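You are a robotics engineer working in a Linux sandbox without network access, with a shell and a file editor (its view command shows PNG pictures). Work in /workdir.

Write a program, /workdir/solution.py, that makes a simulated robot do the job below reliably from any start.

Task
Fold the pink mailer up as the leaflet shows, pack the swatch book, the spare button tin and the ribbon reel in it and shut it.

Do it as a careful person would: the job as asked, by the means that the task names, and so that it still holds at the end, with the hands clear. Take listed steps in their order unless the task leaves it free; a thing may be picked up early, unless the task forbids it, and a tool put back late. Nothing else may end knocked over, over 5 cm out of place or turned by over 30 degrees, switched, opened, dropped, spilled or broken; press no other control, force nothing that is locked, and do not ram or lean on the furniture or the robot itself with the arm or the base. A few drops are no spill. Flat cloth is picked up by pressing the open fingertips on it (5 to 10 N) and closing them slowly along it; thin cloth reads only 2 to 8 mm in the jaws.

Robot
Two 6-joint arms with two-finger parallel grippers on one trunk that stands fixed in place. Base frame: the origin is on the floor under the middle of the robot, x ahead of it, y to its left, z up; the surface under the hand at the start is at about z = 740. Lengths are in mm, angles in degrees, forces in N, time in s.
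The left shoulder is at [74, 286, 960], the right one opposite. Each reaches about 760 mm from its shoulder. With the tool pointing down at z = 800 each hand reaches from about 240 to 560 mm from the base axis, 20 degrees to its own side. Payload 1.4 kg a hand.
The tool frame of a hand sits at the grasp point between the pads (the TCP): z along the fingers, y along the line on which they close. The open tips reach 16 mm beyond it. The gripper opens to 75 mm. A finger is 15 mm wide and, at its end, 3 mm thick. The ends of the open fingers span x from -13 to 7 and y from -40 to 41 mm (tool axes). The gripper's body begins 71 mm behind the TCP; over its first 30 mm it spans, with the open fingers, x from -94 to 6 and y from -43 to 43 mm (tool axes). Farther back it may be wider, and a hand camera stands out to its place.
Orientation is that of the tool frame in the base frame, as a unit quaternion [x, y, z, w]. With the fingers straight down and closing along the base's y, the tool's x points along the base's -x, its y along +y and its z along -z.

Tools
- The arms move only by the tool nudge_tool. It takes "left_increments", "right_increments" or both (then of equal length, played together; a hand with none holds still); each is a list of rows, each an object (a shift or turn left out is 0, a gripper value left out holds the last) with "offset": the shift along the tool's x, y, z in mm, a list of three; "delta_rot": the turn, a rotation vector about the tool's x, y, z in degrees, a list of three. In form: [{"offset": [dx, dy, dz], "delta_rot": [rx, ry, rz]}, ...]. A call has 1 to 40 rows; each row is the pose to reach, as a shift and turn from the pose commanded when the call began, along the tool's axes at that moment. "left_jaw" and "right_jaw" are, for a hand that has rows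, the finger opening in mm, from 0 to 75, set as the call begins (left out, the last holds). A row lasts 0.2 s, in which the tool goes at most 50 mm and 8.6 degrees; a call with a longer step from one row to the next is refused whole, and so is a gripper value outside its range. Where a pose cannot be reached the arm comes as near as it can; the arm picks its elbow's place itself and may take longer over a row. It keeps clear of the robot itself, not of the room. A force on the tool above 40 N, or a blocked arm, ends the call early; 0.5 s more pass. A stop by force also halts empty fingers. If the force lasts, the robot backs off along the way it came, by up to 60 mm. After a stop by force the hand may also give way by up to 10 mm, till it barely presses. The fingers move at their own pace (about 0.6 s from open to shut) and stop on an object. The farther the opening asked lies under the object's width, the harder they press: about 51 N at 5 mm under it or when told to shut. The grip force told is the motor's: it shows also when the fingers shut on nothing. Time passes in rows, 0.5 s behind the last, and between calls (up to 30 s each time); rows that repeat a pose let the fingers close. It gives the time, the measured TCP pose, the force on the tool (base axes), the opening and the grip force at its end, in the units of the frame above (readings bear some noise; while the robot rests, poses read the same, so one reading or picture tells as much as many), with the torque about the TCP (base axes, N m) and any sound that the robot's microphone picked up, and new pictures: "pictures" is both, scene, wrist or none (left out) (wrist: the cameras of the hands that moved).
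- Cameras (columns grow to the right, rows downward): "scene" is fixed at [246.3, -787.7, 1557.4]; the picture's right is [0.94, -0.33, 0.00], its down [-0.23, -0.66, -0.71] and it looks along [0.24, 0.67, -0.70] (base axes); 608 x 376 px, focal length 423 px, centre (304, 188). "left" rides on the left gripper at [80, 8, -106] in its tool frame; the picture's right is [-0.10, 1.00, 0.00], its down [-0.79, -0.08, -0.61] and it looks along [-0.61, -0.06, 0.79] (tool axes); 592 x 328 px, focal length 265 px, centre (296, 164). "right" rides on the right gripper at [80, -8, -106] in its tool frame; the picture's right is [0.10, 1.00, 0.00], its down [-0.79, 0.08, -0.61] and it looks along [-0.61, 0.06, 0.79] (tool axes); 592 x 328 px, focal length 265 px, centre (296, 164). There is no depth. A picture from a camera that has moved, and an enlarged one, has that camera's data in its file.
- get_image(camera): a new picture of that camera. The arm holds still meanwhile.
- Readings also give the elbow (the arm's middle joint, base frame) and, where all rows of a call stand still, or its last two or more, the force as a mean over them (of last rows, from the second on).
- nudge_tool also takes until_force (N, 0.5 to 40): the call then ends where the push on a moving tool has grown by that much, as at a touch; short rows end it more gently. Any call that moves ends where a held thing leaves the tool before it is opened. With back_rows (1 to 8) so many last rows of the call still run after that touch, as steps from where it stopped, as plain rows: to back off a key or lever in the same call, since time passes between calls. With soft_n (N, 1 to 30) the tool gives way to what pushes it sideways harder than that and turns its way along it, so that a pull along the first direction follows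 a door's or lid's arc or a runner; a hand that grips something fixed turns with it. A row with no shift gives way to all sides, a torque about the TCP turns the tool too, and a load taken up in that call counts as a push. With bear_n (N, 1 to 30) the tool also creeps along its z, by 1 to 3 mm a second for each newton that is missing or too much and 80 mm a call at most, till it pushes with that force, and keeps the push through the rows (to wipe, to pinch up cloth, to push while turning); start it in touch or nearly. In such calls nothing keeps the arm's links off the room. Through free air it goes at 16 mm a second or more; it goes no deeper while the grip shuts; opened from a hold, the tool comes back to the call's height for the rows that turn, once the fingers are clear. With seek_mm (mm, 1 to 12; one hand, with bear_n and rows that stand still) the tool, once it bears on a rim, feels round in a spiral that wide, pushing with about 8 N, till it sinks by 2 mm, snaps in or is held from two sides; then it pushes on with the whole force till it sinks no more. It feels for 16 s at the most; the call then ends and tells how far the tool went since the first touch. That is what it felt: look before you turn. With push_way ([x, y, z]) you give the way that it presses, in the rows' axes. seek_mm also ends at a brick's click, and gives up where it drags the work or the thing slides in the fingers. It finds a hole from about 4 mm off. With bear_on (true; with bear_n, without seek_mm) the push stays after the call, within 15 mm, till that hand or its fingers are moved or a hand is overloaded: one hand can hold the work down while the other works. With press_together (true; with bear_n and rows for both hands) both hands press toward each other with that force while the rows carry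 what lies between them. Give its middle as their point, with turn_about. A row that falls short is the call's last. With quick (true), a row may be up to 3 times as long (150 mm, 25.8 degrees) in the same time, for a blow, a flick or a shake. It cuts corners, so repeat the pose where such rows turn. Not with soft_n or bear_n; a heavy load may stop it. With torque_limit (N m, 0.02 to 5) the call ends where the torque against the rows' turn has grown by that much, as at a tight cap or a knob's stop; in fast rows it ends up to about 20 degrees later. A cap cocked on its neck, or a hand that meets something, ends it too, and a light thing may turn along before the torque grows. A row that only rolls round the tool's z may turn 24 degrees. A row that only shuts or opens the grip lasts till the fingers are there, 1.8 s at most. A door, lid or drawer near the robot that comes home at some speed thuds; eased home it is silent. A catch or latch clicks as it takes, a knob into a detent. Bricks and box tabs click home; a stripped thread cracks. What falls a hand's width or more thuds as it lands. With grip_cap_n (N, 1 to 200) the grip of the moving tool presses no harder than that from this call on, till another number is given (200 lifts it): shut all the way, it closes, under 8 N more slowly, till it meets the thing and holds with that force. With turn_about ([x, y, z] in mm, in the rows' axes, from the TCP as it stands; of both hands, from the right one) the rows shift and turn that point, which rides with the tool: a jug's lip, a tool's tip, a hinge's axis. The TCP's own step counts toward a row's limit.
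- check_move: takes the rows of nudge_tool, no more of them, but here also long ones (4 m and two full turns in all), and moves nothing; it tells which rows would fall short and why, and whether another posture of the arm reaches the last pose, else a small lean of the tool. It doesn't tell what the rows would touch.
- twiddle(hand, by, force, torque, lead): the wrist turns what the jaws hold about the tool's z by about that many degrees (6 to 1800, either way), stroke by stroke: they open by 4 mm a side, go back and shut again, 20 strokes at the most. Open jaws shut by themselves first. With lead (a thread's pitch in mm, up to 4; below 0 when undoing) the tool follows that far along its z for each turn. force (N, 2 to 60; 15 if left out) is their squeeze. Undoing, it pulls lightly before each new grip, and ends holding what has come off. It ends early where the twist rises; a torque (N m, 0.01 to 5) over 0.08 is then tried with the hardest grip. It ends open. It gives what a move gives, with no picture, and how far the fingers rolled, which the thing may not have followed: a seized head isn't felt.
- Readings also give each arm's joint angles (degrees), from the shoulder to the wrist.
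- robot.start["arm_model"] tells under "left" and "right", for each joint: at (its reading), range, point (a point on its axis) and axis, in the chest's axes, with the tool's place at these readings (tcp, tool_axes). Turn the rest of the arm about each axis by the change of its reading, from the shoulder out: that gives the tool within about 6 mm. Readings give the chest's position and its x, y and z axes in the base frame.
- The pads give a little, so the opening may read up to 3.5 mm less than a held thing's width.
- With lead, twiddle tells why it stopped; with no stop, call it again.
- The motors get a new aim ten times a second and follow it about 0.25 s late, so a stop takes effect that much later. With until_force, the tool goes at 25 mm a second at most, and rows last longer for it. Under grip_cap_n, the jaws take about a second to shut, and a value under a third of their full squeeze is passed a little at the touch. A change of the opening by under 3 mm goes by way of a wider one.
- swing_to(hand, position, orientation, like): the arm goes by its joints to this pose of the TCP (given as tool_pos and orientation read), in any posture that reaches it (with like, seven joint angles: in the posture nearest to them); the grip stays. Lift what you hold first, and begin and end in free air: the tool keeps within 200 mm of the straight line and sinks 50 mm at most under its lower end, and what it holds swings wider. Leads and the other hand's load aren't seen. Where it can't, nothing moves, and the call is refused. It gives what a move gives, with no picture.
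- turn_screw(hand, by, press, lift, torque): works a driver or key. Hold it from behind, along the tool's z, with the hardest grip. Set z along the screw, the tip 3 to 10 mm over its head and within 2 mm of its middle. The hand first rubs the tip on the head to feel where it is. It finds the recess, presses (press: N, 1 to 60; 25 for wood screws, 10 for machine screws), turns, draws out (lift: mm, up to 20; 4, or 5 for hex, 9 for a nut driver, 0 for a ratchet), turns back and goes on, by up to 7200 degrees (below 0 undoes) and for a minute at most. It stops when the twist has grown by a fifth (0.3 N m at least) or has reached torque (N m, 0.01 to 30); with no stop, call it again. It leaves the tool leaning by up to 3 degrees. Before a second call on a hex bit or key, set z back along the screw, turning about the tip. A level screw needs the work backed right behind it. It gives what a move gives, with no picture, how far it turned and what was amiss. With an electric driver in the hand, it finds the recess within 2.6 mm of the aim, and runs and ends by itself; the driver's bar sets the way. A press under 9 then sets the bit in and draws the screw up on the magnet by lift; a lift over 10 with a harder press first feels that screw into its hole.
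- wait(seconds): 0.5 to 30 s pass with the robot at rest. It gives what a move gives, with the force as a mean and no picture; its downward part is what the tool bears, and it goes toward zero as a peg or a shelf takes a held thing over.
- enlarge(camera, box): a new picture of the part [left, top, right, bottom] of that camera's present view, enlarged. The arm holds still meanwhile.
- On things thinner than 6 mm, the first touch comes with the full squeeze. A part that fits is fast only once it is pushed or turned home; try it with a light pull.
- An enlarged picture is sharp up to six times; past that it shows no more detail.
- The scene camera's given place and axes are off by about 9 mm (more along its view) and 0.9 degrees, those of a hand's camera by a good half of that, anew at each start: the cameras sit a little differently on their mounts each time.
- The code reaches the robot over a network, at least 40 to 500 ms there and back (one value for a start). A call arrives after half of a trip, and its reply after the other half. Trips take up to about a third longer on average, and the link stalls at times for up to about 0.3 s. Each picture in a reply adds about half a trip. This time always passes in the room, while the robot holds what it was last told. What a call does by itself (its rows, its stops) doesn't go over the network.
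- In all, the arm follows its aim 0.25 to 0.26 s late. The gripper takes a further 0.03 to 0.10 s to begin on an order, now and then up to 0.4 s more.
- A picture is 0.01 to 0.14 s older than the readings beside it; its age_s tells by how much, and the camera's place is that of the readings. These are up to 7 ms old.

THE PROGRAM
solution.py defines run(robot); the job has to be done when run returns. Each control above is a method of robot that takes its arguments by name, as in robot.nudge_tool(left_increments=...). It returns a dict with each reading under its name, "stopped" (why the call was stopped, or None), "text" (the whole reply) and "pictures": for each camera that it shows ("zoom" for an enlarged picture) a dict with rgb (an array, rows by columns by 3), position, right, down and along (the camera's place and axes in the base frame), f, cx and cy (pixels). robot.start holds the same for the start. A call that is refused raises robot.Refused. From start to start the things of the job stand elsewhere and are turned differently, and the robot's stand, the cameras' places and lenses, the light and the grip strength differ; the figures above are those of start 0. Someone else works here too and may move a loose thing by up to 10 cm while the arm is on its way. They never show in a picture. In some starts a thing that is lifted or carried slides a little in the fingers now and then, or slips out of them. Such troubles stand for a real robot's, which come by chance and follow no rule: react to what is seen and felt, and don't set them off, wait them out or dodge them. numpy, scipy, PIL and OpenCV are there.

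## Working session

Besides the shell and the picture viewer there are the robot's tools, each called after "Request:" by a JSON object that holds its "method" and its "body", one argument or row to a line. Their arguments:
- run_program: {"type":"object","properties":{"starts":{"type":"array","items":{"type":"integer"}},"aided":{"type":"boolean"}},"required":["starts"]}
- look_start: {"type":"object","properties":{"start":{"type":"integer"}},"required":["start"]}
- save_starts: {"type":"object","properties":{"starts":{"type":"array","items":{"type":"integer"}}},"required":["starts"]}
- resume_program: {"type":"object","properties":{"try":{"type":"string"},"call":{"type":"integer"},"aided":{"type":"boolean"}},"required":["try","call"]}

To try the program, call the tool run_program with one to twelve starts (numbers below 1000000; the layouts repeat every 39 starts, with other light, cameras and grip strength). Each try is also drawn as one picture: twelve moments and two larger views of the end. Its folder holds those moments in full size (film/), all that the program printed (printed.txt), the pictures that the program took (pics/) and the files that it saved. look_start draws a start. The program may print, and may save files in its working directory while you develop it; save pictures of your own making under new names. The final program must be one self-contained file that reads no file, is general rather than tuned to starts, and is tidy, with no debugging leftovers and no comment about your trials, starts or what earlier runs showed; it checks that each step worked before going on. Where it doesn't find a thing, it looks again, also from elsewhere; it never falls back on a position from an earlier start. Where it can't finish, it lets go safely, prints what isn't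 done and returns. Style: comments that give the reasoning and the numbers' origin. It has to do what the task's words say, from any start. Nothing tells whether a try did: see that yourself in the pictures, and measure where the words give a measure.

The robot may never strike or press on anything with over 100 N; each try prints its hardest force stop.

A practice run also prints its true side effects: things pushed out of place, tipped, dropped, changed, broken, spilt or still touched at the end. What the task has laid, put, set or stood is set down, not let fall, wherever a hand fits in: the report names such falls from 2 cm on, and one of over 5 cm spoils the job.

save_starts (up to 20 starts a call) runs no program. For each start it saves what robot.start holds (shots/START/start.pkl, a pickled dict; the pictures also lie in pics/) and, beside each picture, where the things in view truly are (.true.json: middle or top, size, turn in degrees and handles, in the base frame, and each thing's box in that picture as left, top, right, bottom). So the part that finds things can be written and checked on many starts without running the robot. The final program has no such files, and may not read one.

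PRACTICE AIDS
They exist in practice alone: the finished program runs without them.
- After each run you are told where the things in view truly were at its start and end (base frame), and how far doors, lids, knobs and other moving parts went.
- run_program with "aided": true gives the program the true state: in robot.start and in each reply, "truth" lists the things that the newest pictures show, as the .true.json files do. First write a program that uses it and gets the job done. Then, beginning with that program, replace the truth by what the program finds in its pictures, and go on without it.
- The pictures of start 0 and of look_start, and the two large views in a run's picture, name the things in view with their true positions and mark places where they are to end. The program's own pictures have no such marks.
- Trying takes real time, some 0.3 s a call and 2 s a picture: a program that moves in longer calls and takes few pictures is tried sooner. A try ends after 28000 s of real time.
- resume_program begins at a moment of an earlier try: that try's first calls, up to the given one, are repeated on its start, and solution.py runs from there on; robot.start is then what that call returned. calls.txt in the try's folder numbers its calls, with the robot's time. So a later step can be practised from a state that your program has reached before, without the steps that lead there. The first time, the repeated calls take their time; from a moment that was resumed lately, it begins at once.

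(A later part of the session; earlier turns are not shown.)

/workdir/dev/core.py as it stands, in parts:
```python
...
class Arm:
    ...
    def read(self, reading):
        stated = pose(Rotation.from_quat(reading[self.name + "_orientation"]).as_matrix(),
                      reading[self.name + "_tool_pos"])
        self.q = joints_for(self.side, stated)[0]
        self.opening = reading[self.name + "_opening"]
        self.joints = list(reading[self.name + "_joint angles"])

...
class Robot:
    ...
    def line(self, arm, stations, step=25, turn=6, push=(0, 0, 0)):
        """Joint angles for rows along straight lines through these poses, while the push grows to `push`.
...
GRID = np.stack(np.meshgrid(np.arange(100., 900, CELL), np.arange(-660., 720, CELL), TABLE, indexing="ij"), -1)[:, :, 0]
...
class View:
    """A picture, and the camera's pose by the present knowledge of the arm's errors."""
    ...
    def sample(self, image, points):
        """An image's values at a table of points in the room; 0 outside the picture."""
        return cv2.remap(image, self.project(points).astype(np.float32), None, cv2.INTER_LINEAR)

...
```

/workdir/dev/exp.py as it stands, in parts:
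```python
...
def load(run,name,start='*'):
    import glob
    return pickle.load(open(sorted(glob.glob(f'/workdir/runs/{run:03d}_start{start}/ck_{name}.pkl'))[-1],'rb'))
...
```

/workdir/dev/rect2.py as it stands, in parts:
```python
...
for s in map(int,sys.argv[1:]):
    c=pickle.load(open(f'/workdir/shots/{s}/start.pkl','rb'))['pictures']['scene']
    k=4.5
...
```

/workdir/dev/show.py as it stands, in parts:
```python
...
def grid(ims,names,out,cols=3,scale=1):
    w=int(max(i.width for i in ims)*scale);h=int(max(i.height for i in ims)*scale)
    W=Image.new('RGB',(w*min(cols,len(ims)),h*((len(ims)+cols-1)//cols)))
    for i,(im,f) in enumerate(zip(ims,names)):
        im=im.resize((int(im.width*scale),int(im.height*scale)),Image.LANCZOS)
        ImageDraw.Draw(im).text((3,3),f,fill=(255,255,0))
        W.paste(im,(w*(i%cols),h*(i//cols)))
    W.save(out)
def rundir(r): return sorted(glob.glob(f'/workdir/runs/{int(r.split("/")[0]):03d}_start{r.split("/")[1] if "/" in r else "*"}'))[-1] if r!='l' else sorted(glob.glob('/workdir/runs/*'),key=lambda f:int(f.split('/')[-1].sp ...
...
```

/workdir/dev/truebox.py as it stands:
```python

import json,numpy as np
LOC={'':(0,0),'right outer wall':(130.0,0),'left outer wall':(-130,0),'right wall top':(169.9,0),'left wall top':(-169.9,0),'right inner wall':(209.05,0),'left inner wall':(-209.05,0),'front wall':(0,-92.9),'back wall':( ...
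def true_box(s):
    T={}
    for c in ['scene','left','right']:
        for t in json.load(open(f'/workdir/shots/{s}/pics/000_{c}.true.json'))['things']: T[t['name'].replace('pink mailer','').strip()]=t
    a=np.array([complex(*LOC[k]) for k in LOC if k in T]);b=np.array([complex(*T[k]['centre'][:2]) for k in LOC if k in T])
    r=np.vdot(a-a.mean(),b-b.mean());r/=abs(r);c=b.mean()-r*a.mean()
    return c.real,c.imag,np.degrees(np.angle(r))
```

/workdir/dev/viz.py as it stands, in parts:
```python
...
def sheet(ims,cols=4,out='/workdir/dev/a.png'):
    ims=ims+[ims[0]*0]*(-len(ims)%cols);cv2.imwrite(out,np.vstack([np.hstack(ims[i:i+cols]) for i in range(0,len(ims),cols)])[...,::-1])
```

```bash
cd /workdir; cat dev/exp.py dev/dry.py dev/t2.py dev/pk.py dev/layouts.py; python3 -c "
import os; os.chdir('dev'); exec(open('layouts.py').read())" | head -45
```

```text
from core import *
import core,harness,pickle,os
from harness import say
def _gs(v): return {**v.__dict__,'classes':None,'rgb':v.rgb.astype('u1'),'open':v.open.astype('u1')}
def _ss(v,d): v.classes=None;v.__dict__.update(d);v.rgb=v.rgb.astype('f4');v.open=v.open.astype('f4')
View.__getstate__=_gs;View.__setstate__=_ss
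Top=[c for c in vars(core).values() if isinstance(c,type) and issubclass(c,Robot)][-1]
class DB(Top):
    """dev robot: logs every move"""
    def play(s,rows,jaws=None,rest=0,**o):
        try: return Robot.play(s,rows,jaws,rest,**o)
        finally:
            r=s.robot.log[s.robot.n]
            for a in set(rows)|set(jaws or {}):
                s.robot.stops.append((s.robot.n,a.side,a.goal.copy(),a.aim.copy(),a.q.copy(),a.way.copy(),a.push.copy(),a.opening))
                Mi=inverse(s.box) if getattr(s,"box",None) is not None else np.eye(4)
                f=lambda v,n=0:','.join(f'{x:.{n}f}' for x in v)
                say(f"[{s.robot.n}] {a.name[0]} {f(apply(Mi,a.tip))} off {f(Mi[:3,:3]@(a.tip-apply(a.target,[0,0,TIP])))} F {f(Mi[:3,:3]@a.force(),1)} o{a.opening:.0f}",(r['stopped'] or '')[:60],*[v for k,v in r.items() if k=='heard'])
    def W(s,tip,yaw=0,lean=(0,0),finger=(0,0)):
        """hand pose in the mailer frame (yaw 0: camera to the front)"""
        return s.M@hand_pose(tip,yaw+90,lean,finger)
    def F(s,*f): return s.M[:3,:3]@np.array(f,float)
    def see(s,p=(0,0,30),w=230,*cams):
        c=s.scene;d=apply(s.box,p)-c['position'];z=d@c['along']
        u=c['cx']+c['f']*(d@c['right'])/z;v=c['cy']+c['f']*(d@c['down'])/z;k=w*c['f']/z
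        s.call('enlarge',camera='scene',box=[int(x) for x in(max(0,u-k),max(0,v-k*.62),min(608,u+k),min(376,v+k*.62))]);n0=s.robot.n
        for cam in cams: s.call('get_image',camera=cam)
        T=s.robot.truth
        m=T['']
        A={k.replace('right ','R').replace('left ','L').replace(' wall','').replace('wall ','').replace(' ear','E').replace('lid ','').replace(' flap',''):round(v['now']) for k,v in T.items() if 'now' in v and v['n']>=n0};old=getattr(s,'oldA',{});s.oldA={**old,**A}
        say(f'   SEE {n0}: box',*[int(x) for x in m['centre']],m['yaw'],m['tilt'],*[f'{k}={v}' for k,v in A.items() if abs(v-old.get(k,0))>0])
    def zoom(s,arm,p,w=50):
        u=apply(inverse(camera_mount(arm.side,arm.errors)),p);u=u[:2]/u[2]*264.8+[296,164]
        return s.call('enlarge',camera=arm.name,box=[int(u[0]-w),int(u[1]-w*.55),int(u[0]+w),int(u[1]+w*.55)])
    def peek(s,arm,p,w=60):
        s.zoom(arm,apply(inverse(arm.pose),apply(s.box,p)),w)
    def trueA(s):
        import re
        A={}
        for k,v in s.robot.truth.items():
            if 'now' in v:
                e={'right':' R','left ':' L'}.get(k[:5],'');k=re.sub('right |left | wall$| flap|wall ','',k).replace('lid wing','wing');A[k+e]=(v['now'],v['n'])
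        return A
    def look(s,arm,*h,far=290):
        n0=s.robot.n;prior=s.box,dict(s.angles);V=s.look_at(arm,h,far);s.see((0,20,40),260);A=s.trueA();T=s.trueM()
        s.robot.looks.append(dict(n=n0,arm=arm.name,hinges=h,views=pickle.dumps(V),prior=prior,box=T,angles=A,other=s.other(arm).pose,tilt=s.robot.truth['']['tilt']))
        s.angles.update({k:v[0] for k,v in A.items() if k in h and v[1]>n0})
        say('   LOOK',arm.name,place_of(T),'prior off',apply(inverse(T),prior[0][:3,3])[:2],rotvec(inverse(T)@prior[0])[2].round(1),{k:round(s.angles[k]) for k in h})
    def calibrate(s):
        v=Top.calibrate(s);s.gauge();say('misfit',len(s.misfit),np.sqrt((s.misfit**2).mean()).round(2));del s.views;return v
    def work(s,after=None,until=None):
        st=s.steps();names=[n for n,_ in st]
        for n,f in st[names.index(after)+1 if after else 0:]:
            f();s.ckpt(n);s.done=n
            if n==until: break
    def trueM(s):
        T=s.robot.truth;n=T['']['n']
        LOC={'right outer wall':(93.2,0),'left outer wall':(-93.2,0),'front wall':(0,-56.5),'back wall':(0,56.5)}
        a=[0j];b=[complex(*T['']['centre'][:2])];ys=[]
        for k,v in LOC.items():
            if k in T and T[k]['n']==n: a.append(complex(*v));b.append(complex(*T[k]['pivot'][:2]))
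        a=np.array(a);b=np.array(b);r=np.vdot(a-a.mean(),b-b.mean())+1e4*np.exp(1j*np.radians(T['']['yaw']));r/=abs(r);c=b.mean()-r*a.mean()
        s.M=getattr(s,'G',np.eye(4))@box_pose(c.real,c.imag,np.degrees(np.angle(r)));s.box=s.M;return s.M
    def gauge(s):
        est=s.box;s.G=np.eye(4);s.G=est@inverse(s.trueM());s.box=est
        say('gauge',s.box[:2,3]-s.M[:2,3],rotvec(s.G)[2].round(2))
    def cmp(s,tag=''):
        b=s.box;T=s.trueM();s.box=b;say(f'   {tag} box',place_of(b),'err',apply(inverse(T),b[:3,3])[:2],rotvec(inverse(T)@b)[2].round(1))
    def find_flat(s):
        Top.find_flat(s);s.cmp();hasattr(s,'expected') and say('   vs expected',place_of(s.box)-s.expected)
    def picture(s,arm):
        v=Top.picture(s,arm);s.robot.views.append((s.robot.n,v.arm.name,v.q,v.way,v.arm.opening,s.box,dict(s.angles)));return v
    def take(s,t,l):
        say('   take',t.name,place_of(t.place));g=Top.take(s,t,l);v=s.robot.truth[t.name]
        say('   took',place_of(t.place),'true',place_of(s.G@lying(*v['centre'][:2],v['yaw'])),'lean',round(np.degrees(np.arccos(-g[2,2]))));return g
    def find_again(s,t): say('   AGAIN',t.name);Top.find_again(s,t)
    def ckpt(s,name):
        r=s.robot;s.robot=None;pickle.dump((r.n,s,r.truth),open(f'ck_{name}.pkl','wb'));s.robot=r;open(f't_{name}','w').write(str([v['time_s'] for v in r.log.values() if 'time_s' in v][-1]));say('CKPT',name,r.n)
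def load(run,name,start='*'):
    import glob
    return pickle.load(open(sorted(glob.glob(f'/workdir/runs/{run:03d}_start{start}/ck_{name}.pkl'))[-1],'rb'))
def begin(robot,ck=None):
    if ck is None:
        B=DB(harness.Proxy(robot));B.box=None;B.scene={k:v for k,v in robot.start['pictures']['scene'].items() if k!='rgb'};return B
    import glob
    n,B,tr=pickle.load(open(sorted(glob.glob(f'/workdir/runs/{ck[0]:03d}_start{ck[2] if len(ck)>2 else "*"}/ck_{ck[1]}.pkl'))[-1],'rb'));B.robot=harness.Proxy(robot,n);B.robot.truth=tr;B.left=B.arms['left'];B.right=B.arms['right']
    B.angles=getattr(B,'angles',{})
    for a in B.arms.values(): a.push=getattr(a,'push',np.zeros(3))
    return B

def main(go,ck):
    def run(robot):
        nonlocal ck
        if isinstance(ck,list):
            import glob
            q=robot.start['left_tool_pos'],robot.start['time_s']
            ck=next((r,n,d.split('start')[-1]) for r,n in ck for d in glob.glob(f'/workdir/runs/{r:03d}_*') if os.path.exists(f'{d}/t_{n}') and abs(float(open(f'{d}/t_{n}').read())-q[1])<.02)
        B=begin(robot,ck);B.box=getattr(B,"box",getattr(B,"M",None))
        try: go(B)
        except Trouble as e: say('TROUBLE',e);print('TROUBLE',e);B.box is None or B.see((0,20,40),300,'left','right')
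        finally: print('reached',getattr(B,'done',None));B.robot.save()
    return run
"""kinematic dry run: reach, stand, leaflet, table, hand-hand"""
from plan import *
import core,sys
Top=[c for c in vars(core).values() if isinstance(c,type) and issubclass(c,Robot)][-1]
class Dry(Top):
    def __init__(s,box,ang=None):
        s.arms={}
        for n,sd in SIDES.items():
            T=hand_pose([330,400*sd,930],-35*sd);s.arms[n]=Arm(n,{n+'_orientation':Rotation.from_matrix(T[:3,:3]).as_quat(),n+'_tool_pos':T[:3,3],n+'_opening':0,n+'_joint angles':[0]*7})
        s.left,s.right=s.arms['left'],s.arms['right'];s.box=box;s.sounds=[];s.angles=dict(ang or {});s.k=0;s.ims=[];s.state=None;s.rows=0;s.card=False
    def line(s,arm,stations,step=25,turn=6,push=(0,0,0)):
        out=[];last=arm.target
        for st in stations:
            g=st[0] if isinstance(st,tuple) else st;far,an=distance(last,g);n=max(1,int(max(far/25,an/8))+1)
            for t in np.arange(1,n+1)/n: out.append((between(last,g,t),np.array(st[1] if isinstance(st,tuple) else push,float)))
            last=g
        s.bad=[(arm.room(T,F),apply(inverse(s.box),apply(T,[0,0,TIP])),arm.solve(T)[0]) for T,F in out]
        return [b[2] for b in s.bad]
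    def swing(s,arm,goal,**o):
        q=arm.solve(goal)[0];n=int(abs(q-arm.goal).max()/5)+1;s.play({arm:[arm.goal+(q-arm.goal)*(k+1)/n for k in range(n)]},swing=True)
    def play(s,rows,jaws=None,rest=0,swing=False,**o):
        s.k+=1;fr=sys._getframe();
        while fr.f_code.co_name in('play','move','swing','grip','rise','park','hold','press_on','look_at','look'): fr=fr.f_back
        for a,j in (jaws or {}).items(): a.jaw=a.opening=j
        for a,path in rows.items():
            b=s.left if a is s.right else s.right;ot=cKDTree(np.concatenate(list(arm_cloud(b.side,b.q,b.jaw).values())));w={}
            for q in path:
                T=chain(a.side,q)[0];cl=arm_cloud(a.side,q,a.jaw);P=np.concatenate(list(cl.values()));tip=apply(inverse(s.box),apply(T,[0,0,TIP])).round()
                c={'room':(a.room(T) if swing else 99,8),'other':(ot.query(P[::3],distance_upper_bound=50)[0].min(),20),'leaflet':(room_gap(cl)[1],15),'table':(min(v[:,2].min() for k,v in cl.items() if k[:3] not in('tip','fin'))-TABLE,10)}
                if swing or s.card:
                    for k,v in clear(cl,s.box,s.angles,() if swing or getattr(s,'free',0) else ('',),15).items():
                        if not swing and k[1] not in getattr(s,'only',PANELS): continue
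                        if swing or k[0][:3]!='fin' or v<1: c['/'.join(k)]=(v,12 if k[0][:3]!='fin' or swing else 1)
                for k,(v,lim) in c.items():
                    if v<lim and v<w.get(k,(99,))[0]: w[k]=(round(v),tip)
            if not swing and hasattr(s,'bad'):
                m=min(s.bad,key=lambda t:t[0])
                if m[0]<8: w['room']=(round(m[0]),m[1].round(),m[2].round())
                del s.bad
            if w: print(f'{fr.f_code.co_name}:{fr.f_lineno} {a.name[0]}',*[f'{k} {v[0]}@{v[1]}'+(f' q{v[2]}' if len(v)>2 else '') for k,v in sorted(w.items(),key=lambda t:t[1][0])[:4]])
            a.goal=a.aim=a.q=path[-1]
    def press_on(s,*a,**k): return True
    def see(s,*a): pass
    def look(s,arm,*h,far=290):
        NOM={'back':48 if s.angles.get('back',0)<40 else 83,'front':52 if s.angles.get('front',0)<50 else 88,'tuck':50,'lid':92}
        for k in h: s.angles[k]=NOM.get(k,(25 if s.angles[k]<50 else 90) if k[:3]=='out' else s.angles[k] if k[:3] in('top','inn') else 91)
        c=s.card;s.card=True;s.free=True
        try: s.look_at(arm,h,far)
        except StopIteration: pass
        s.card=c;s.free=False
    def picture(s,arm): raise StopIteration
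    def pinch(s,arm): arm.jaw=arm.opening=2.5;return True
    def clicks(s): return 2
    def ckpt(s,*a): pass
    def snap(s,view=(200,35)): s.ims.append(draw([(a.side,a.q,a.jaw) for a in s.arms.values()],s.box,s.angles,view,size=(310,250),scale=.5,label=str(len(s.ims))))
from dry import *
import sys
D=Dry(box_pose(*map(float,sys.argv[1:4])))
for a in D.arms.values(): D.watch(a)
D.fold_back();D.fold_front();D.bring_round()
if len(sys.argv)>4:
    D.fold_sides()
    D.things=make_things();D.table=np.full(GRID.shape[:2],99.)
    for t,p in zip(D.things,[(320,520,0),(310,-440,0),(312,-528,0)]):
        t.place=lying(*p);t.arm=D.left if p[1]>0 else D.right
    def take(t,l):
        g,m=D.best_grasp(t,t.place,l);print(t.name,m);D.swing(t.arm,shifted(t.place@g,70*EZ));D.move(t.arm,shifted(t.place@g,24*EZ),jaw=t.width)
    D.take=take;D.holds=lambda t:True;D.card=True
    D.pack_all()
    D.move(D.right,Place(D.box)((190,-40,120),0,(0,-16)))
    try: D.lies_inside(D.things[1])
    except StopIteration: pass
    D.move(D.right,Place(D.box)((190,-40,135),0,(0,-16)));D.park(D.right);D.card=False
    D.fold_flaps();D.shut()
# pk.py out-scale cols run/start:idx[:cam] ... -> dev/a.png
import sys,pickle,cv2
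from show import *
a=sys.argv[1:];sc=float(a[0]);cols=int(a[1]);ims=[];names=[]
for x in a[2:]:
    r,i,*c=x.split(':');L=pickle.load(open(rundir(r)+'/log.pkl','rb'));c=c[0] if c else ''
    for i in range(int(i.split('-')[0]),int(i.split('-')[-1])+1):
        for k,p in (L.get(i,{}).get('pictures') or {}).items():
            if k.startswith(c): ims.append(Image.fromarray(p['rgb'] if p['rgb'] is not None else cv2.imdecode(p['jpg'],1)));names.append(f'{r} {i} {k}')
grid(ims,names,'/workdir/dev/a.png',cols,sc);print(len(names))
import json,sys,numpy as np
from truebox import true_box
def items(s):
    T={}
    for c in ['scene','left','right']:
        for t in json.load(open(f'/workdir/shots/{s}/pics/000_{c}.true.json'))['things']: T[t['name']]=t
    return {k.split()[-1]:(*T[k]['centre'][:2],T[k]['yaw']) for k in('swatch book','spare button tin','ribbon reel') if k in T}
if __name__=='__main__':
  for s in range(39):
    I=items(s);print(s,*[int(round(v)) for v in true_box(s)],'|',*[f"{k[0]}{int(v[0])},{int(v[1])}"+(f",{int(v[2])}" if k=='book' else '') for k,v in I.items()])
0 308 -106 -66 | b437,315,-179 t501,-237 r426,-396
1 345 -17 -91 | b463,406,6 t465,-368 r474,-256
2 360 117 -78 | b403,454,-42 t284,-92 r473,-288
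3 366 -72 -28 | b286,309,80 t520,-279 r334,-289
4 354 -69 -75 | b309,319,-56 t376,-366 r568,-219
5 462 91 -11 | b350,376,20 t583,-149 r510,-219
6 420 -69 -56 | b352,321,-46 t318,-422 r492,-421
7 518 87 9 | b339,550,-156 t488,-276 r400,-218
8 455 207 -9 | b315,510,5 t479,-171 r503,-343
9 285 12 -100 | b472,306,27 t467,-245 r328,-317
10 477 13 -158 | b334,255,78 t377,-386 r344,-183
11 421 38 -71 | b475,311,-41 t312,-234 r398,-268
12 407 86 -61 | b347,465,-83 t417,-173 r287,-219
13 397 -66 -79 | b392,347,140 t330,-305 r568,-297
14 400 16 -104 | b383,391,45 t329,-287 r558,-221
15 359 21 -78 | b436,341,-110 t519,-206 r386,-317
16 399 109 -14 | b300,452,52 t408,-145 r335,-71
17 442 132 -78 | b348,433,154 t393,-122 r376,-256
18 332 -60 -53 | b290,272,-103 t240,-338 r409,-421
19 451 152 -51 | b427,470,175 t423,-271 r437,-350
20 321 1 -88 | b516,305,72 t236,-213 r472,-276
21 401 76 -114 | b378,419,96 t334,-435 r378,-239
22 480 119 -67 | b265,307,-130 t409,-236 r486,-363
23 403 -35 -67 | b444,338,4 t296,-288 r414,-282
24 439 136 -174 | b332,355,-39 t335,-294 r574,-188
25 449 128 166 | b321,336,129 t258,-246 r243,-145
26 421 25 -100 | b326,299,-29 t329,-436 r519,-372
27 394 -29 -65 | b390,272,88 t323,-272 r536,-369
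28 415 -72 -78 | b305,291,-41 t347,-296 r547,-382
29 305 -90 -99 | b300,247,-90 t368,-366 r525,-336
30 460 18 -42 | b356,301,-101 t385,-255 r491,-324
31 384 109 -61 | b445,527,-136 t329,-224 r424,-225
32 468 211 -12 | b341,574,33 t546,-160 r323,-21
33 383 31 -82 | b352,351,-55 t433,-304 r561,-203
34 443 79 -168 | b327,409,166 t304,-221 r383,-239
35 366 128 -72 | b508,424,176 t504,-158 r373,-211
36 411 67 -89 | b556,295,-53 t301,-125 r342,-296
37 390 -27 -120 | b412,349,24 t496,-347 r340,-332
38 373 97 -159 | b419,321,165 t370,-286 r528,-265
```

```bash
cd /workdir; cat dev/harness.py dev/plan.py dev/viz.py dev/show.py; cat solution.py; ls runs | tail -15; du -sh runs; df -h . | tail -1
```

```text
"""dev harness: logging + checkpoints"""
import pickle,os,sys,glob,time
import numpy as np,cv2
cv2.setNumThreads(1)
from PIL import Image
np.set_printoptions(precision=1,suppress=True,linewidth=220)
def say(*a):
    with open('log.txt','a') as f: print(*a,file=f)
class Proxy:
    def __init__(s,robot,n=0):
        s._r=robot;s.start=robot.start;s.Refused=robot.Refused;s.n=n;s.log={n:robot.start};s.truth={};s._take(robot.start);s.hook=None;s.stops=[];s.views=[];s.looks=[]
    def _take(s,r):
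        for x in r.get('truth') or []: s.truth[x['name'].replace('pink mailer','').strip()]=dict(x,n=s.n)
    def __getattr__(s,name):
        if name.startswith('_'): raise AttributeError(name)
        def f(**k):
            r=getattr(s._r,name)(**k);s.n+=1;s.log[s.n]=dict(r,tool=name,pictures={k:{**p,'rgb':None,'jpg':cv2.imencode('.jpg',p['rgb'],[1,92])[1]} for k,p in (r.get('pictures') or {}).items()});s._take(r)
            return r
        return f
    def save(s): pickle.dump(s.log,open('log.pkl','wb'));pickle.dump(s.stops,open('stops.pkl','wb'));pickle.dump(s.views,open('views.pkl','wb'));pickle.dump(s.looks,open('looks.pkl','wb'))
from viz import *
np.set_printoptions(precision=1,suppress=True,linewidth=200)
def W(M,tip,yaw=0,lean=(0,0),finger=(0,0)): return M@hand_pose(tip,yaw+90,lean,finger)
def room_gap(cl):
    """gap to platform and to the nearest leaflet"""
    p=np.concatenate([v for k,v in cl.items() if k!='fore'])
    g=np.hypot(np.maximum(p[:,0]-150,0),np.maximum(p[:,2]-850,0)).min()
    d=np.maximum(((510-p[:,0])*.85+(p[:,2]-740)*.53),p[:,1]+20)
    return g,d.min()
def score(side,T,M,ang,jaw=0,skip=(),other=None,full=False,cap=20):
    q,room=joints_for(side,T)
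    if room<3 and not full: return room-50
    cl=arm_cloud(side,q,jaw)
    c=clear(cl,M,ang,skip,cap)
    # fingers near the tip may be close to card by design
    c={k:(v*2.5 if k[0].startswith('fin') else v*4+8 if k[0].startswith('tip') else v) for k,v in c.items()}
    g,l=room_gap(cl);c['body','']=g-25;c['leaflet','']=l;c['room','']=room*1.5
    if other is not None: c['other','']=other.query(np.concatenate(list(cl.values()))[::3],distance_upper_bound=60)[0].min()
    if full: return q,{f'{k[0]}/{k[1]}':int(v) for k,v in sorted(c.items(),key=lambda t:t[1])[:4] if v<cap+10}
    return min(cap,min(c.values()))
def tree(side,T,jaw):
    return cKDTree(np.concatenate(list(arm_cloud(side,joints_for(side,T)[0],jaw).values())))
def search(side,M,way,n=500,other=None,yaws=(-180,180),maxlean=70,seed=0,w=.06,cap=20):
    """way: list of (tip, ang, jaw, finger, skip). returns the best orientation path"""
    rng=np.random.default_rng(seed)
    O=np.c_[rng.uniform(*yaws,n*3),rng.uniform(-maxlean,maxlean,(n*3,2))];O=O[np.hypot(O[:,1],O[:,2])<maxlean][:n]
    f=lambda i,o:score(side,W(M,way[i][0],o[0],o[1:],way[i][3]),M,way[i][1],way[i][2],way[i][4],other,cap=cap)
    cand=[]
    for i in range(len(way)):
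        s=np.array([f(i,o) for o in O]);k=np.argsort(-s)[:40];cand.append((O[k],s[k]))
    dist=lambda a,b:np.linalg.norm(a[:,None]-b[None],axis=-1)
    def dp(cand):
        cost=-cand[0][1];back=[]
        for (a,_),(b,s) in zip(cand,cand[1:]):
            t=cost[:,None]+w*dist(a,b)+.002*dist(a,b)**2;back.append(t.argmin(0));cost=t.min(0)-s+3*np.maximum(0,8-s)
        k=[cost.argmin()]
        for b in back[::-1]: k.append(b[k[-1]])
        return [cand[i][0][j] for i,j in enumerate(k[::-1])]
    for sd in(14,9,5):
        best=dp(cand);new=[]
        for i in range(len(way)):
            nb=best[max(0,i-1):i+2];o=np.r_[nb,[np.mean(nb,0)],best[i]+rng.normal(0,sd,(30,3)),np.mean(nb,0)+rng.normal(0,sd,(15,3))].round();new.append((o,np.array([f(i,x) for x in o])))
        cand=new
    best=dp(cand)
    for i,o in enumerate(best): print(i,np.round(way[i][0]),o,score(side,W(M,way[i][0],o[0],o[1:],way[i][3]),M,way[i][1],way[i][2],way[i][4],other,True)[1])
    return best
def on(name,ang,r,along,off):
    """point on a panel: r from its hinge, `along` the hinge (blank coordinate), off along its inner normal"""
    p=PANELS[name];out=np.cross(EZ,p.axis);pt=p.pivot+r*out+abs(p.axis)*along+off*EZ
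    return apply(panel_frames(ang)[name],pt)
if __name__=='__main__':
    for yaw,lean,xs in((0,(0,0),(230,)),(0,(-30,0),(350,320)),(0,(-45,0),(350,320)),(90,(-30,0),(290,260)),(90,(-45,0),(320,290)),(90,(-60,0),(380,350)),(-45,(-30,-30),(320,290))):
        print(yaw,lean,[round(room_gap(arm_cloud(-1,joints_for(-1,hand_pose([x,0,760],yaw,lean))[0],0))[0]) for x in xs])
def chk(side,M,tip,o,ang,jaw=0,skip=(),other=None,finger=(0,0)):
    q,c=score(side,W(M,tip,o[0],o[1:],finger),M,ang,jaw,skip,other,True);print(np.round(tip),o,c);return (side,q,jaw)
"""offline shapes, clearances, drawing"""
from core import *
from scipy.spatial import ConvexHull,cKDTree
def box(x,y,z): return np.array([[a,b,c] for a in x for b in y for c in z],float)
def cyl(p,q,r,r2=None,n=12):
    p,q=np.array(p,float),np.array(q,float);d=unit(q-p);u=unit(np.cross(d,EX if abs(d[0])<.8 else EY));v=np.cross(d,u);t=np.linspace(0,2*np.pi,n,endpoint=False)[:,None]
    c=np.cos(t)*u+np.sin(t)*v;return np.r_[p+r*c,q+(r2 or r)*c]
def hand_parts(side,jaw):
    P={}
    for s in(1,-1):
        j=jaw/2
        a=[[x,s*(j+t*k),z] for z,x0,t in((16,-6.5,2.2),(-14,-33,7.5)) for x in(x0,6) for k in(0,1)]
        b=[[x,s*(j+t*k),z] for z,x0,t in((-14,-33,7.5),(-64,-77,22),(-71,-80,22)) for x in(x0,6) for k in(0,1)]
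        P['tip%+d'%s]=np.array(a);P['fin%+d'%s]=np.array(b)
    P['rail']=box((-88,0),(-43,43),(-71,-90))
    P['body']=cyl((-44,0,-85),(-44,0,-135),36)
    P['knuckle']=box((-75,-12),(-32,32),(-135,-196))
    X=camera_mount(side,np.zeros(35));P['cam']=apply(X,box((-14,14),(-14,14),(-26,2)))
    P['stalk']=cyl((-10,0,-106),apply(X,[0,0,-12]),6,n=6)
    return P
def arm_parts(side,q,jaw,errors=None):
    T,at,ax=chain(side,q);C=np.eye(4) if errors is None else true_pose(side,q,errors)@inverse(T)
    P={k:apply(C@T,v) for k,v in hand_parts(side,jaw).items()}
    P['wristlink']=apply(C,cyl(at[3],at[4],30));P['wristmotor']=apply(C,cyl(at[3]-35*ax[3],at[3]+35*ax[3],33))
    P['kmotor']=apply(C,cyl(at[4]-25*ax[4],at[4]+90*ax[4]*-side*-1,32))
    fd=rot([0,0,-side*q[0]])@rot([0,q[1]+q[2]-90,0])
    P['fore']=cyl(at[2]+60*fd[:,2],at[3],32);P['elbow']=cyl(at[2]-40*ax[2],at[2]+40*ax[2],45);P['upper']=cyl(at[1],at[2],36)
    return P
def surface(v,step=6):
    h=ConvexHull(v,qhull_options='QJ');out=[v]
    for t in h.simplices:
        a,b,c=v[t];n=int(max(np.linalg.norm(a-b),np.linalg.norm(a-c),np.linalg.norm(c-b))/step)+1
        i,j=np.mgrid[0:n+1,0:n+1];m=i+j<=n;out.append(a+(b-a)*i[m][:,None]/n+(c-a)*j[m][:,None]/n)
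    p=np.concatenate(out);_,k=np.unique(np.round(p/(step*.7)),axis=0,return_index=True);return np.r_[v,p[k]]
_c={}
def arm_cloud(side,q,jaw):
    key=(side,round(jaw))
    if key not in _c: _c[key]={k:surface(v,3 if k[:3] in('tip','fin') else 7) for k,v in hand_parts(side,jaw).items()}
    T,at,ax=chain(side,q);P={k:apply(T,v) for k,v in _c[key].items()}
    def tube(p,q_,r,n): 
        c=cyl(p,q_,r);return np.concatenate([c[:12]+(c[12:]-c[:12])*t for t in np.linspace(0,1,n)])
    fd=rot([0,0,-side*q[0]])@rot([0,q[1]+q[2]-90,0])
    P['wristlink']=np.r_[tube(at[3],at[4],30,6),tube(at[3]-35*ax[3],at[3]+35*ax[3],33,5),tube(at[4]-25*ax[4],at[4]+90*ax[4]*side,32,7)]
    P['fore']=tube(at[2]+60*fd[:,2],at[3],32,18)
    return P
def poly_dist(poly,p):
    a=poly[:,None];e=np.roll(poly,-1,0)[:,None]-a;d=p[None,:,:2]-a
    t=np.clip((d*e).sum(-1)/(e*e).sum(-1),0,1);o=np.linalg.norm(d-t[...,None]*e,axis=-1).min(0)
    b=a+e;ins=(((a[...,1]>p[:,1])!=(b[...,1]>p[:,1]))&(p[:,0]<e[...,0]*(p[:,1]-a[...,1])/(e[...,1]+1e-12)+a[...,0])).sum(0)%2==1
    return np.hypot(np.where(ins,0,o),p[:,2])-CARD/2
def clear(cloud,M,ang,skip=(),lim=15):
    """{(part,panel):gap} below lim"""
    F=panel_frames(ang);out={}
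    for k,p in cloud.items():
        z=p[:,2].min()-TABLE
        if z<lim and not k.startswith('tip'): out[k,'table']=z
        for n,pan in PANELS.items():
            if k.startswith('tip') and any(n.startswith(s) for s in skip): continue
            l=apply(inverse(M@F[n]),p);l=l[abs(l[:,2])<lim+2]
            if len(l):
                d=poly_dist(pan.outline,l).min()
                if d<lim: out[k,n]=d
    return out
def apart(a,b):
    t=cKDTree(np.concatenate(list(b.values())));r={k:t.query(v)[0].min() for k,v in a.items()};k=min(r,key=r.get);return r[k],k
def mailer_parts(M,ang):
    F=panel_frames(ang);return {n:apply(M@F[n],np.c_[p.outline,np.zeros(len(p.outline))]) for n,p in PANELS.items()}
def draw(arms,M,ang,view=(-60,30),centre=None,size=(420,320),scale=.6,label=''):
    """z-buffered orthographic view; view=(azimuth of the eye, elevation)"""
    az,el=view;e=np.array([cosd(el)*cosd(az),cosd(el)*sind(az),sind(el)]);r=unit(np.cross(EZ,e));u=np.cross(e,r)
    c=M[:3,3]+[0,0,90] if centre is None else np.array(centre);W,H=size
    im=np.full((H,W,3),235,'u1');zb=np.full((H,W),-1e9);Y,X=np.mgrid[0:H,0:W]
    def face(v,col,edge=False):
        p=np.c_[(v-c)@r*scale+W/2,H/2-(v-c)@u*scale,(v-c)@e];m=np.zeros((H,W),'u1');pp=np.round(p[:,:2]*8).astype('i4');cv2.fillPoly(m,[pp],1,shift=3)
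        n=np.cross(v-v.mean(0),np.roll(v,-1,0)-v.mean(0)).sum(0);n/=np.linalg.norm(n)+1e-9
        if edge: cv2.polylines(m,[pp],True,2,shift=3)
        k=np.nonzero(m)
        if not len(k[0]): return
        A=np.linalg.lstsq(np.c_[p[:,:2],np.ones(len(p))],p[:,2],rcond=None)[0];z=np.clip(A[0]*k[1]+A[1]*k[0]+A[2],p[:,2].min(),p[:,2].max());ok=z>zb[k]
        k=(k[0][ok],k[1][ok]);zb[k]=z[ok];im[k]=np.array(col)*(.55+.45*abs(n@unit(e+.6*u+.3*r)))*np.where(m[k]==2,.5,1)[:,None]
    face(np.array([[185,-600,739],[850,-600,739],[850,650,739],[185,650,739.]]),(215,185,140))
    for n,v in mailer_parts(M,ang).items(): face(v,(245,150,175),True)
    for side,q,jaw in arms:
        for k,v in arm_parts(side,q,jaw).items():
            for t in ConvexHull(v,qhull_options='QJ').simplices: face(v[t],(110,130,200) if side>0 else (110,180,120))
    cv2.putText(im,label,(3,13),0,.45,(0,0,0));return im
def sheet(ims,cols=4,out='/workdir/dev/a.png'):
    ims=ims+[ims[0]*0]*(-len(ims)%cols);cv2.imwrite(out,np.vstack([np.hstack(ims[i:i+cols]) for i in range(0,len(ims),cols)])[...,::-1])
# show.py run idx:cam ... -> dev/a.png
import sys,pickle,glob,cv2
from PIL import Image,ImageDraw
def grid(ims,names,out,cols=3,scale=1):
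    w=int(max(i.width for i in ims)*scale);h=int(max(i.height for i in ims)*scale)
    W=Image.new('RGB',(w*min(cols,len(ims)),h*((len(ims)+cols-1)//cols)))
    for i,(im,f) in enumerate(zip(ims,names)):
        im=im.resize((int(im.width*scale),int(im.height*scale)),Image.LANCZOS)
        ImageDraw.Draw(im).text((3,3),f,fill=(255,255,0))
        W.paste(im,(w*(i%cols),h*(i//cols)))
    W.save(out)
def rundir(r): return sorted(glob.glob(f'/workdir/runs/{int(r.split("/")[0]):03d}_start{r.split("/")[1] if "/" in r else "*"}'))[-1] if r!='l' else sorted(glob.glob('/workdir/runs/*'),key=lambda f:int(f.split('/')[-1].split('_')[0]))[-1]
if __name__=='__main__':
    a=sys.argv[1:];cols=3;sc=1
    while a[0].startswith('-'):
        if a[0]=='-c': cols=int(a[1])
        if a[0]=='-s': sc=float(a[1])
        a=a[2:]
    L=pickle.load(open(rundir(a[0])+'/log.pkl','rb'))
    ims=[];names=[]
    L=L if isinstance(L,dict) else dict(enumerate(L))
    sel=a[1:] or [str(i) for i in list(L)[1:]]
    for x in sel:
        i,_,c=x.partition(':')
        rng=range(int(i.split('-')[0]),int(i.split('-')[-1])+1)
        for i in rng:
          if i in L:
            for k,p in (L[i].get('pictures') or {}).items():
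                if k.startswith(c): ims.append(Image.fromarray(p['rgb'] if p['rgb'] is not None else cv2.imdecode(p['jpg'],1)));names.append(f'{i} {k}')
    grid(ims,names,'/workdir/dev/a.png',cols,sc); print(names)
import sys,time
sys.path.insert(0,'/workdir/dev')
from exp import *
def go(B):
    B.work()
run=main(go,None)
065_start25
065_start29
065_start33
065_start8
066_start0
067_start11
067_start13
067_start16
067_start18
067_start2
067_start22
067_start25
067_start3
067_start7
067_start9
1.8G	runs
/dev/vda        252G  3.3G   78G   5% /
```

```bash
cd /workdir; ls runs/067_start13 runs/067_start13/film | head -60; grep -n "LOOK\|CKPT\|TROUBLE" runs/067_start13/log.txt | cut -c1-200
```

```text
runs/067_start13:
calls.txt
ck_A.pkl
ck_C.pkl
ck_back.pkl
ck_flaps.pkl
ck_front.pkl
ck_packed.pkl
ck_shut.pkl
ck_start.pkl
ck_swap1.pkl
ck_swap2.pkl
ck_tray.pkl
ck_wings.pkl
film
film.png
log.pkl
log.txt
looks.pkl
pics
printed.txt
solution.py
stops.pkl
t_A
t_C
t_back
t_flaps
t_front
t_packed
t_shut
t_start
t_swap1
t_swap2
t_tray
t_wings
views.pkl

runs/067_start13/film:
00_0s.png
01_43s.png
02_94s.png
03_134s.png
04_194s.png
05_281s.png
06_355s.png
07_497s.png
08_688s.png
09_849s.png
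10_994s.png
11_1114s.png
75:CKPT start 102
107:CKPT A 136
126:   LOOK left [406.2 112.  -10.6] prior off [-0.2 -1.7] -0.2 {'back': 57}
144:   LOOK left [405.2 111.  -10.9] prior off [0.8 1.2] 0.3 {'back': 84}
147:CKPT back 177
166:   LOOK right [404.6 101.7  -4.8] prior off [-0.3 -3.7] -0.2 {'front': 51}
179:   LOOK right [404.8 102.2  -4.6] prior off [-0.2 -0.5] -0.1 {'front': 84}
180:CKPT front 211
195:   LOOK right [378.8   1.1 -89.3] prior off [ 1.1 -0.8] -0.7 {}
196:CKPT C 227
207:   LOOK right [378.9   1.1 -89.2] prior off [ 0.  -0.1] -0.0 {'back ear R': 92}
214:   LOOK right [378.9   1.1 -89.2] prior off [0. 0.] 0.0 {'front ear R': 91}
225:   LOOK left [378.8   1.3 -89.4] prior off [0.2 0.1] 0.1 {}
226:CKPT swap1 259
237:   LOOK left [378.6   1.2 -89.4] prior off [-0.1  0.2] -0.0 {'back ear L': 92}
244:   LOOK left [379.7   1.  -90.1] prior off [-0.2 -1.1] 0.8 {'front ear L': 92}
256:   LOOK left [376.6  -2.3 -90.1] prior off [-3.2  3. ] 0.0 {'outer L': 19}
263:   LOOK left [376.7  -2.  -90.1] prior off [ 0.2 -0. ] -0.0 {'back': 83}
304:   LOOK left [379.6   3.7 -89.2] prior off [ 5.7 -3. ] -0.9 {'outer L': 90, 'top L': 80, 'inner L': 99}
315:   LOOK right [378.9   3.6 -89.1] prior off [-0.1  0.6] -0.1 {}
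316:CKPT swap2 363
328:   LOOK right [375.9   5.6 -88.5] prior off [2.1 2.9] -0.6 {'outer R': 20}
353:   LOOK right [376.5   5.4 -88.3] prior off [-0.3 -0.5] -0.1 {'outer R': 90, 'top R': 81, 'inner R': 98}
359:   LOOK left [378.9   2.9 -88.5] prior off [-2.5 -2.3] 0.2 {}
362:CKPT tray 411
411:CKPT packed 459
419:   LOOK right [377.9   3.6 -88. ] prior off [0.8 1. ] -0.5 {}
428:   LOOK right [377.9   3.6 -88. ] prior off [-0.  0.] 0.0 {'wing R': 86}
439:   LOOK left [377.9   3.7 -88.2] prior off [ 0.1 -0. ] 0.2 {}
448:   LOOK left [378.    3.2 -88.3] prior off [-0.5 -0. ] 0.1 {'wing L': 86}
453:   LOOK left [355.3 -41.6 -50.3] prior off [1.7 4.6] 0.3 {}
454:CKPT wings 506
465:   LOOK left [355.6 -41.9 -50.4] prior off [-0.4 -0.1] 0.1 {'tuck': 40}
471:   LOOK left [356.  -41.4 -50.2] prior off [ 0.1 -0.6] -0.2 {}
472:CKPT flaps 525
496:   LOOK left [356.  -41.3 -50.2] prior off [ 0.1 -0. ] 0.1 {'lid': 91}
498:CKPT shut 551
```

```bash
cd /workdir/dev; cat > lk.py <<'EOF'
# lk.py scale cols run/start idx... -> dev/a.png of looks
import sys,pickle
from exp import *
from show import grid,rundir
from PIL import Image
a=sys.argv[1:];sc=float(a[0]);cols=int(a[1]);L=pickle.load(open(rundir(a[2])+'/looks.pkl','rb'));which=int(a[3]);ims=[];names=[]
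for i in (map(int,a[4:]) if a[4:] else range(len(L))):
    l=L[i];V=pickle.loads(l['views']);ims.append(Image.fromarray(V[which].rgb.astype('u1')));names.append(f"{i} {l['arm']} {l['hinges']}")
grid(ims,names,'/workdir/dev/a.png',cols,sc)
EOF
python3 lk.py .55 5 67/13 0
```

```text
(no output)
```

View /workdir/dev/a.png

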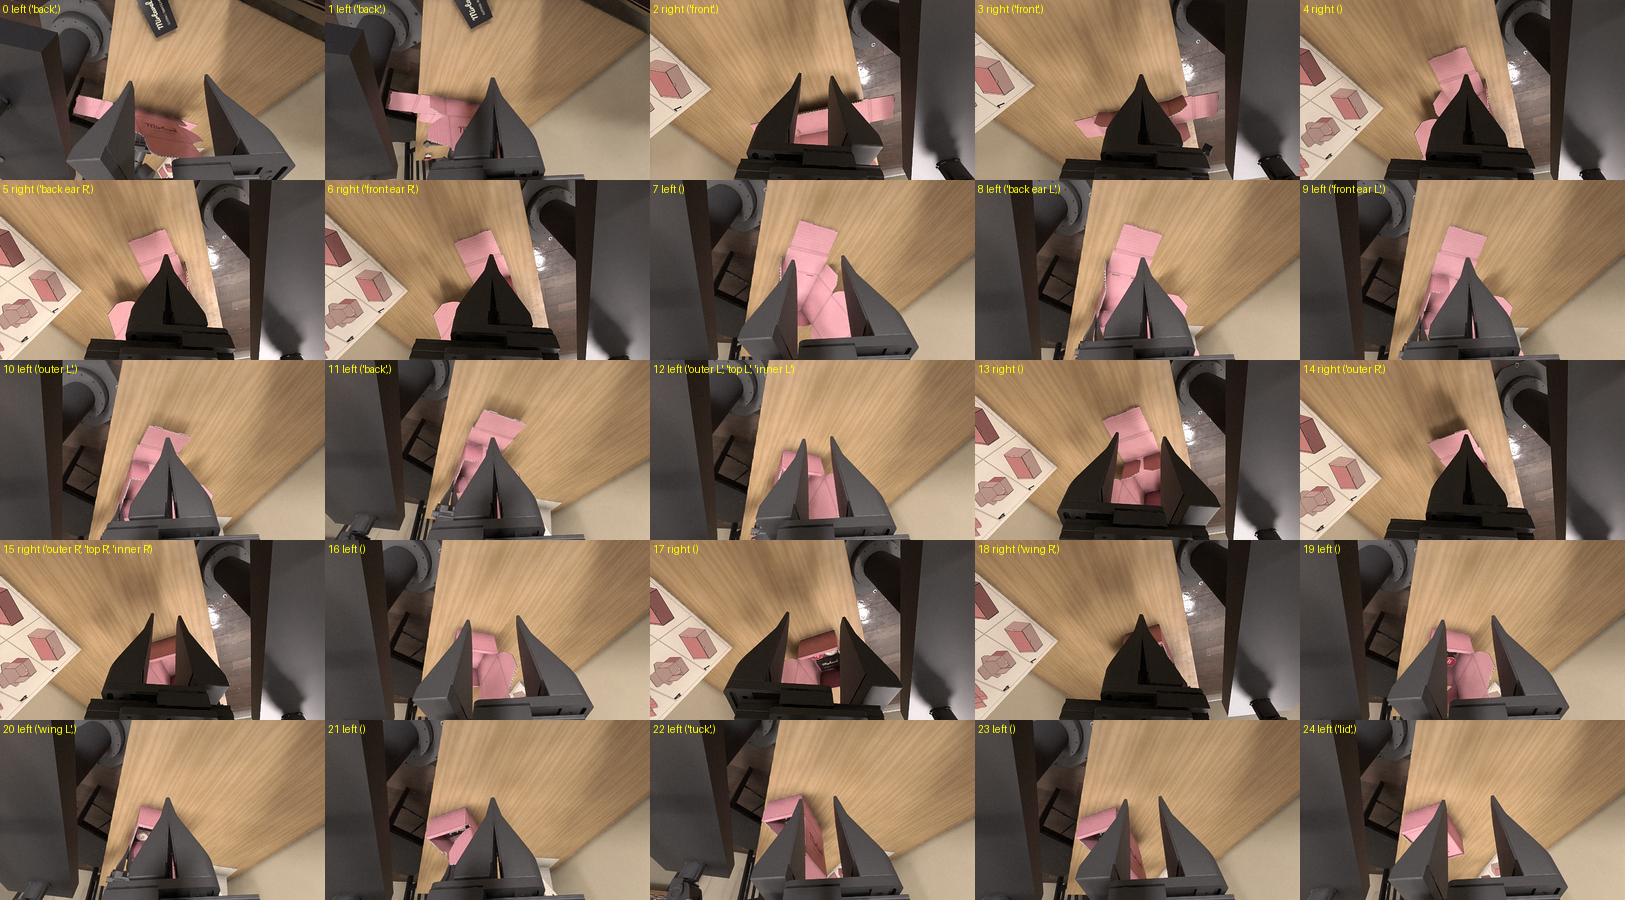

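```bash
cd /workdir/dev; cat > t3.py <<'EOF'
from exp import *
from truebox import true_box
ims=[]
for s in range(39):
    st=pickle.load(open(f'/workdir/shots/{s}/start.pkl','rb'))
    v=View(st['pictures']['scene'])
    ims.append(cv2.putText(np.ascontiguousarray(v.sample(v.rgb,GRID).astype('u1')[::-1,::-1][::1,::1]),str(s),(3,15),0,.5,(255,255,0),2))
    for y in(500,600,700,-400,-500): cv2.line(ims[-1],(int((716-y)/4),0),(int((716-y)/4),8),(0,255,0))
    for x in(500,600): cv2.line(ims[-1],(335,int((896-x)/4)),(345,int((896-x)/4)),(0,255,0))
from viz import sheet
sheet(ims,5)
EOF
python3 t3.py
```

```text
(no output)
```

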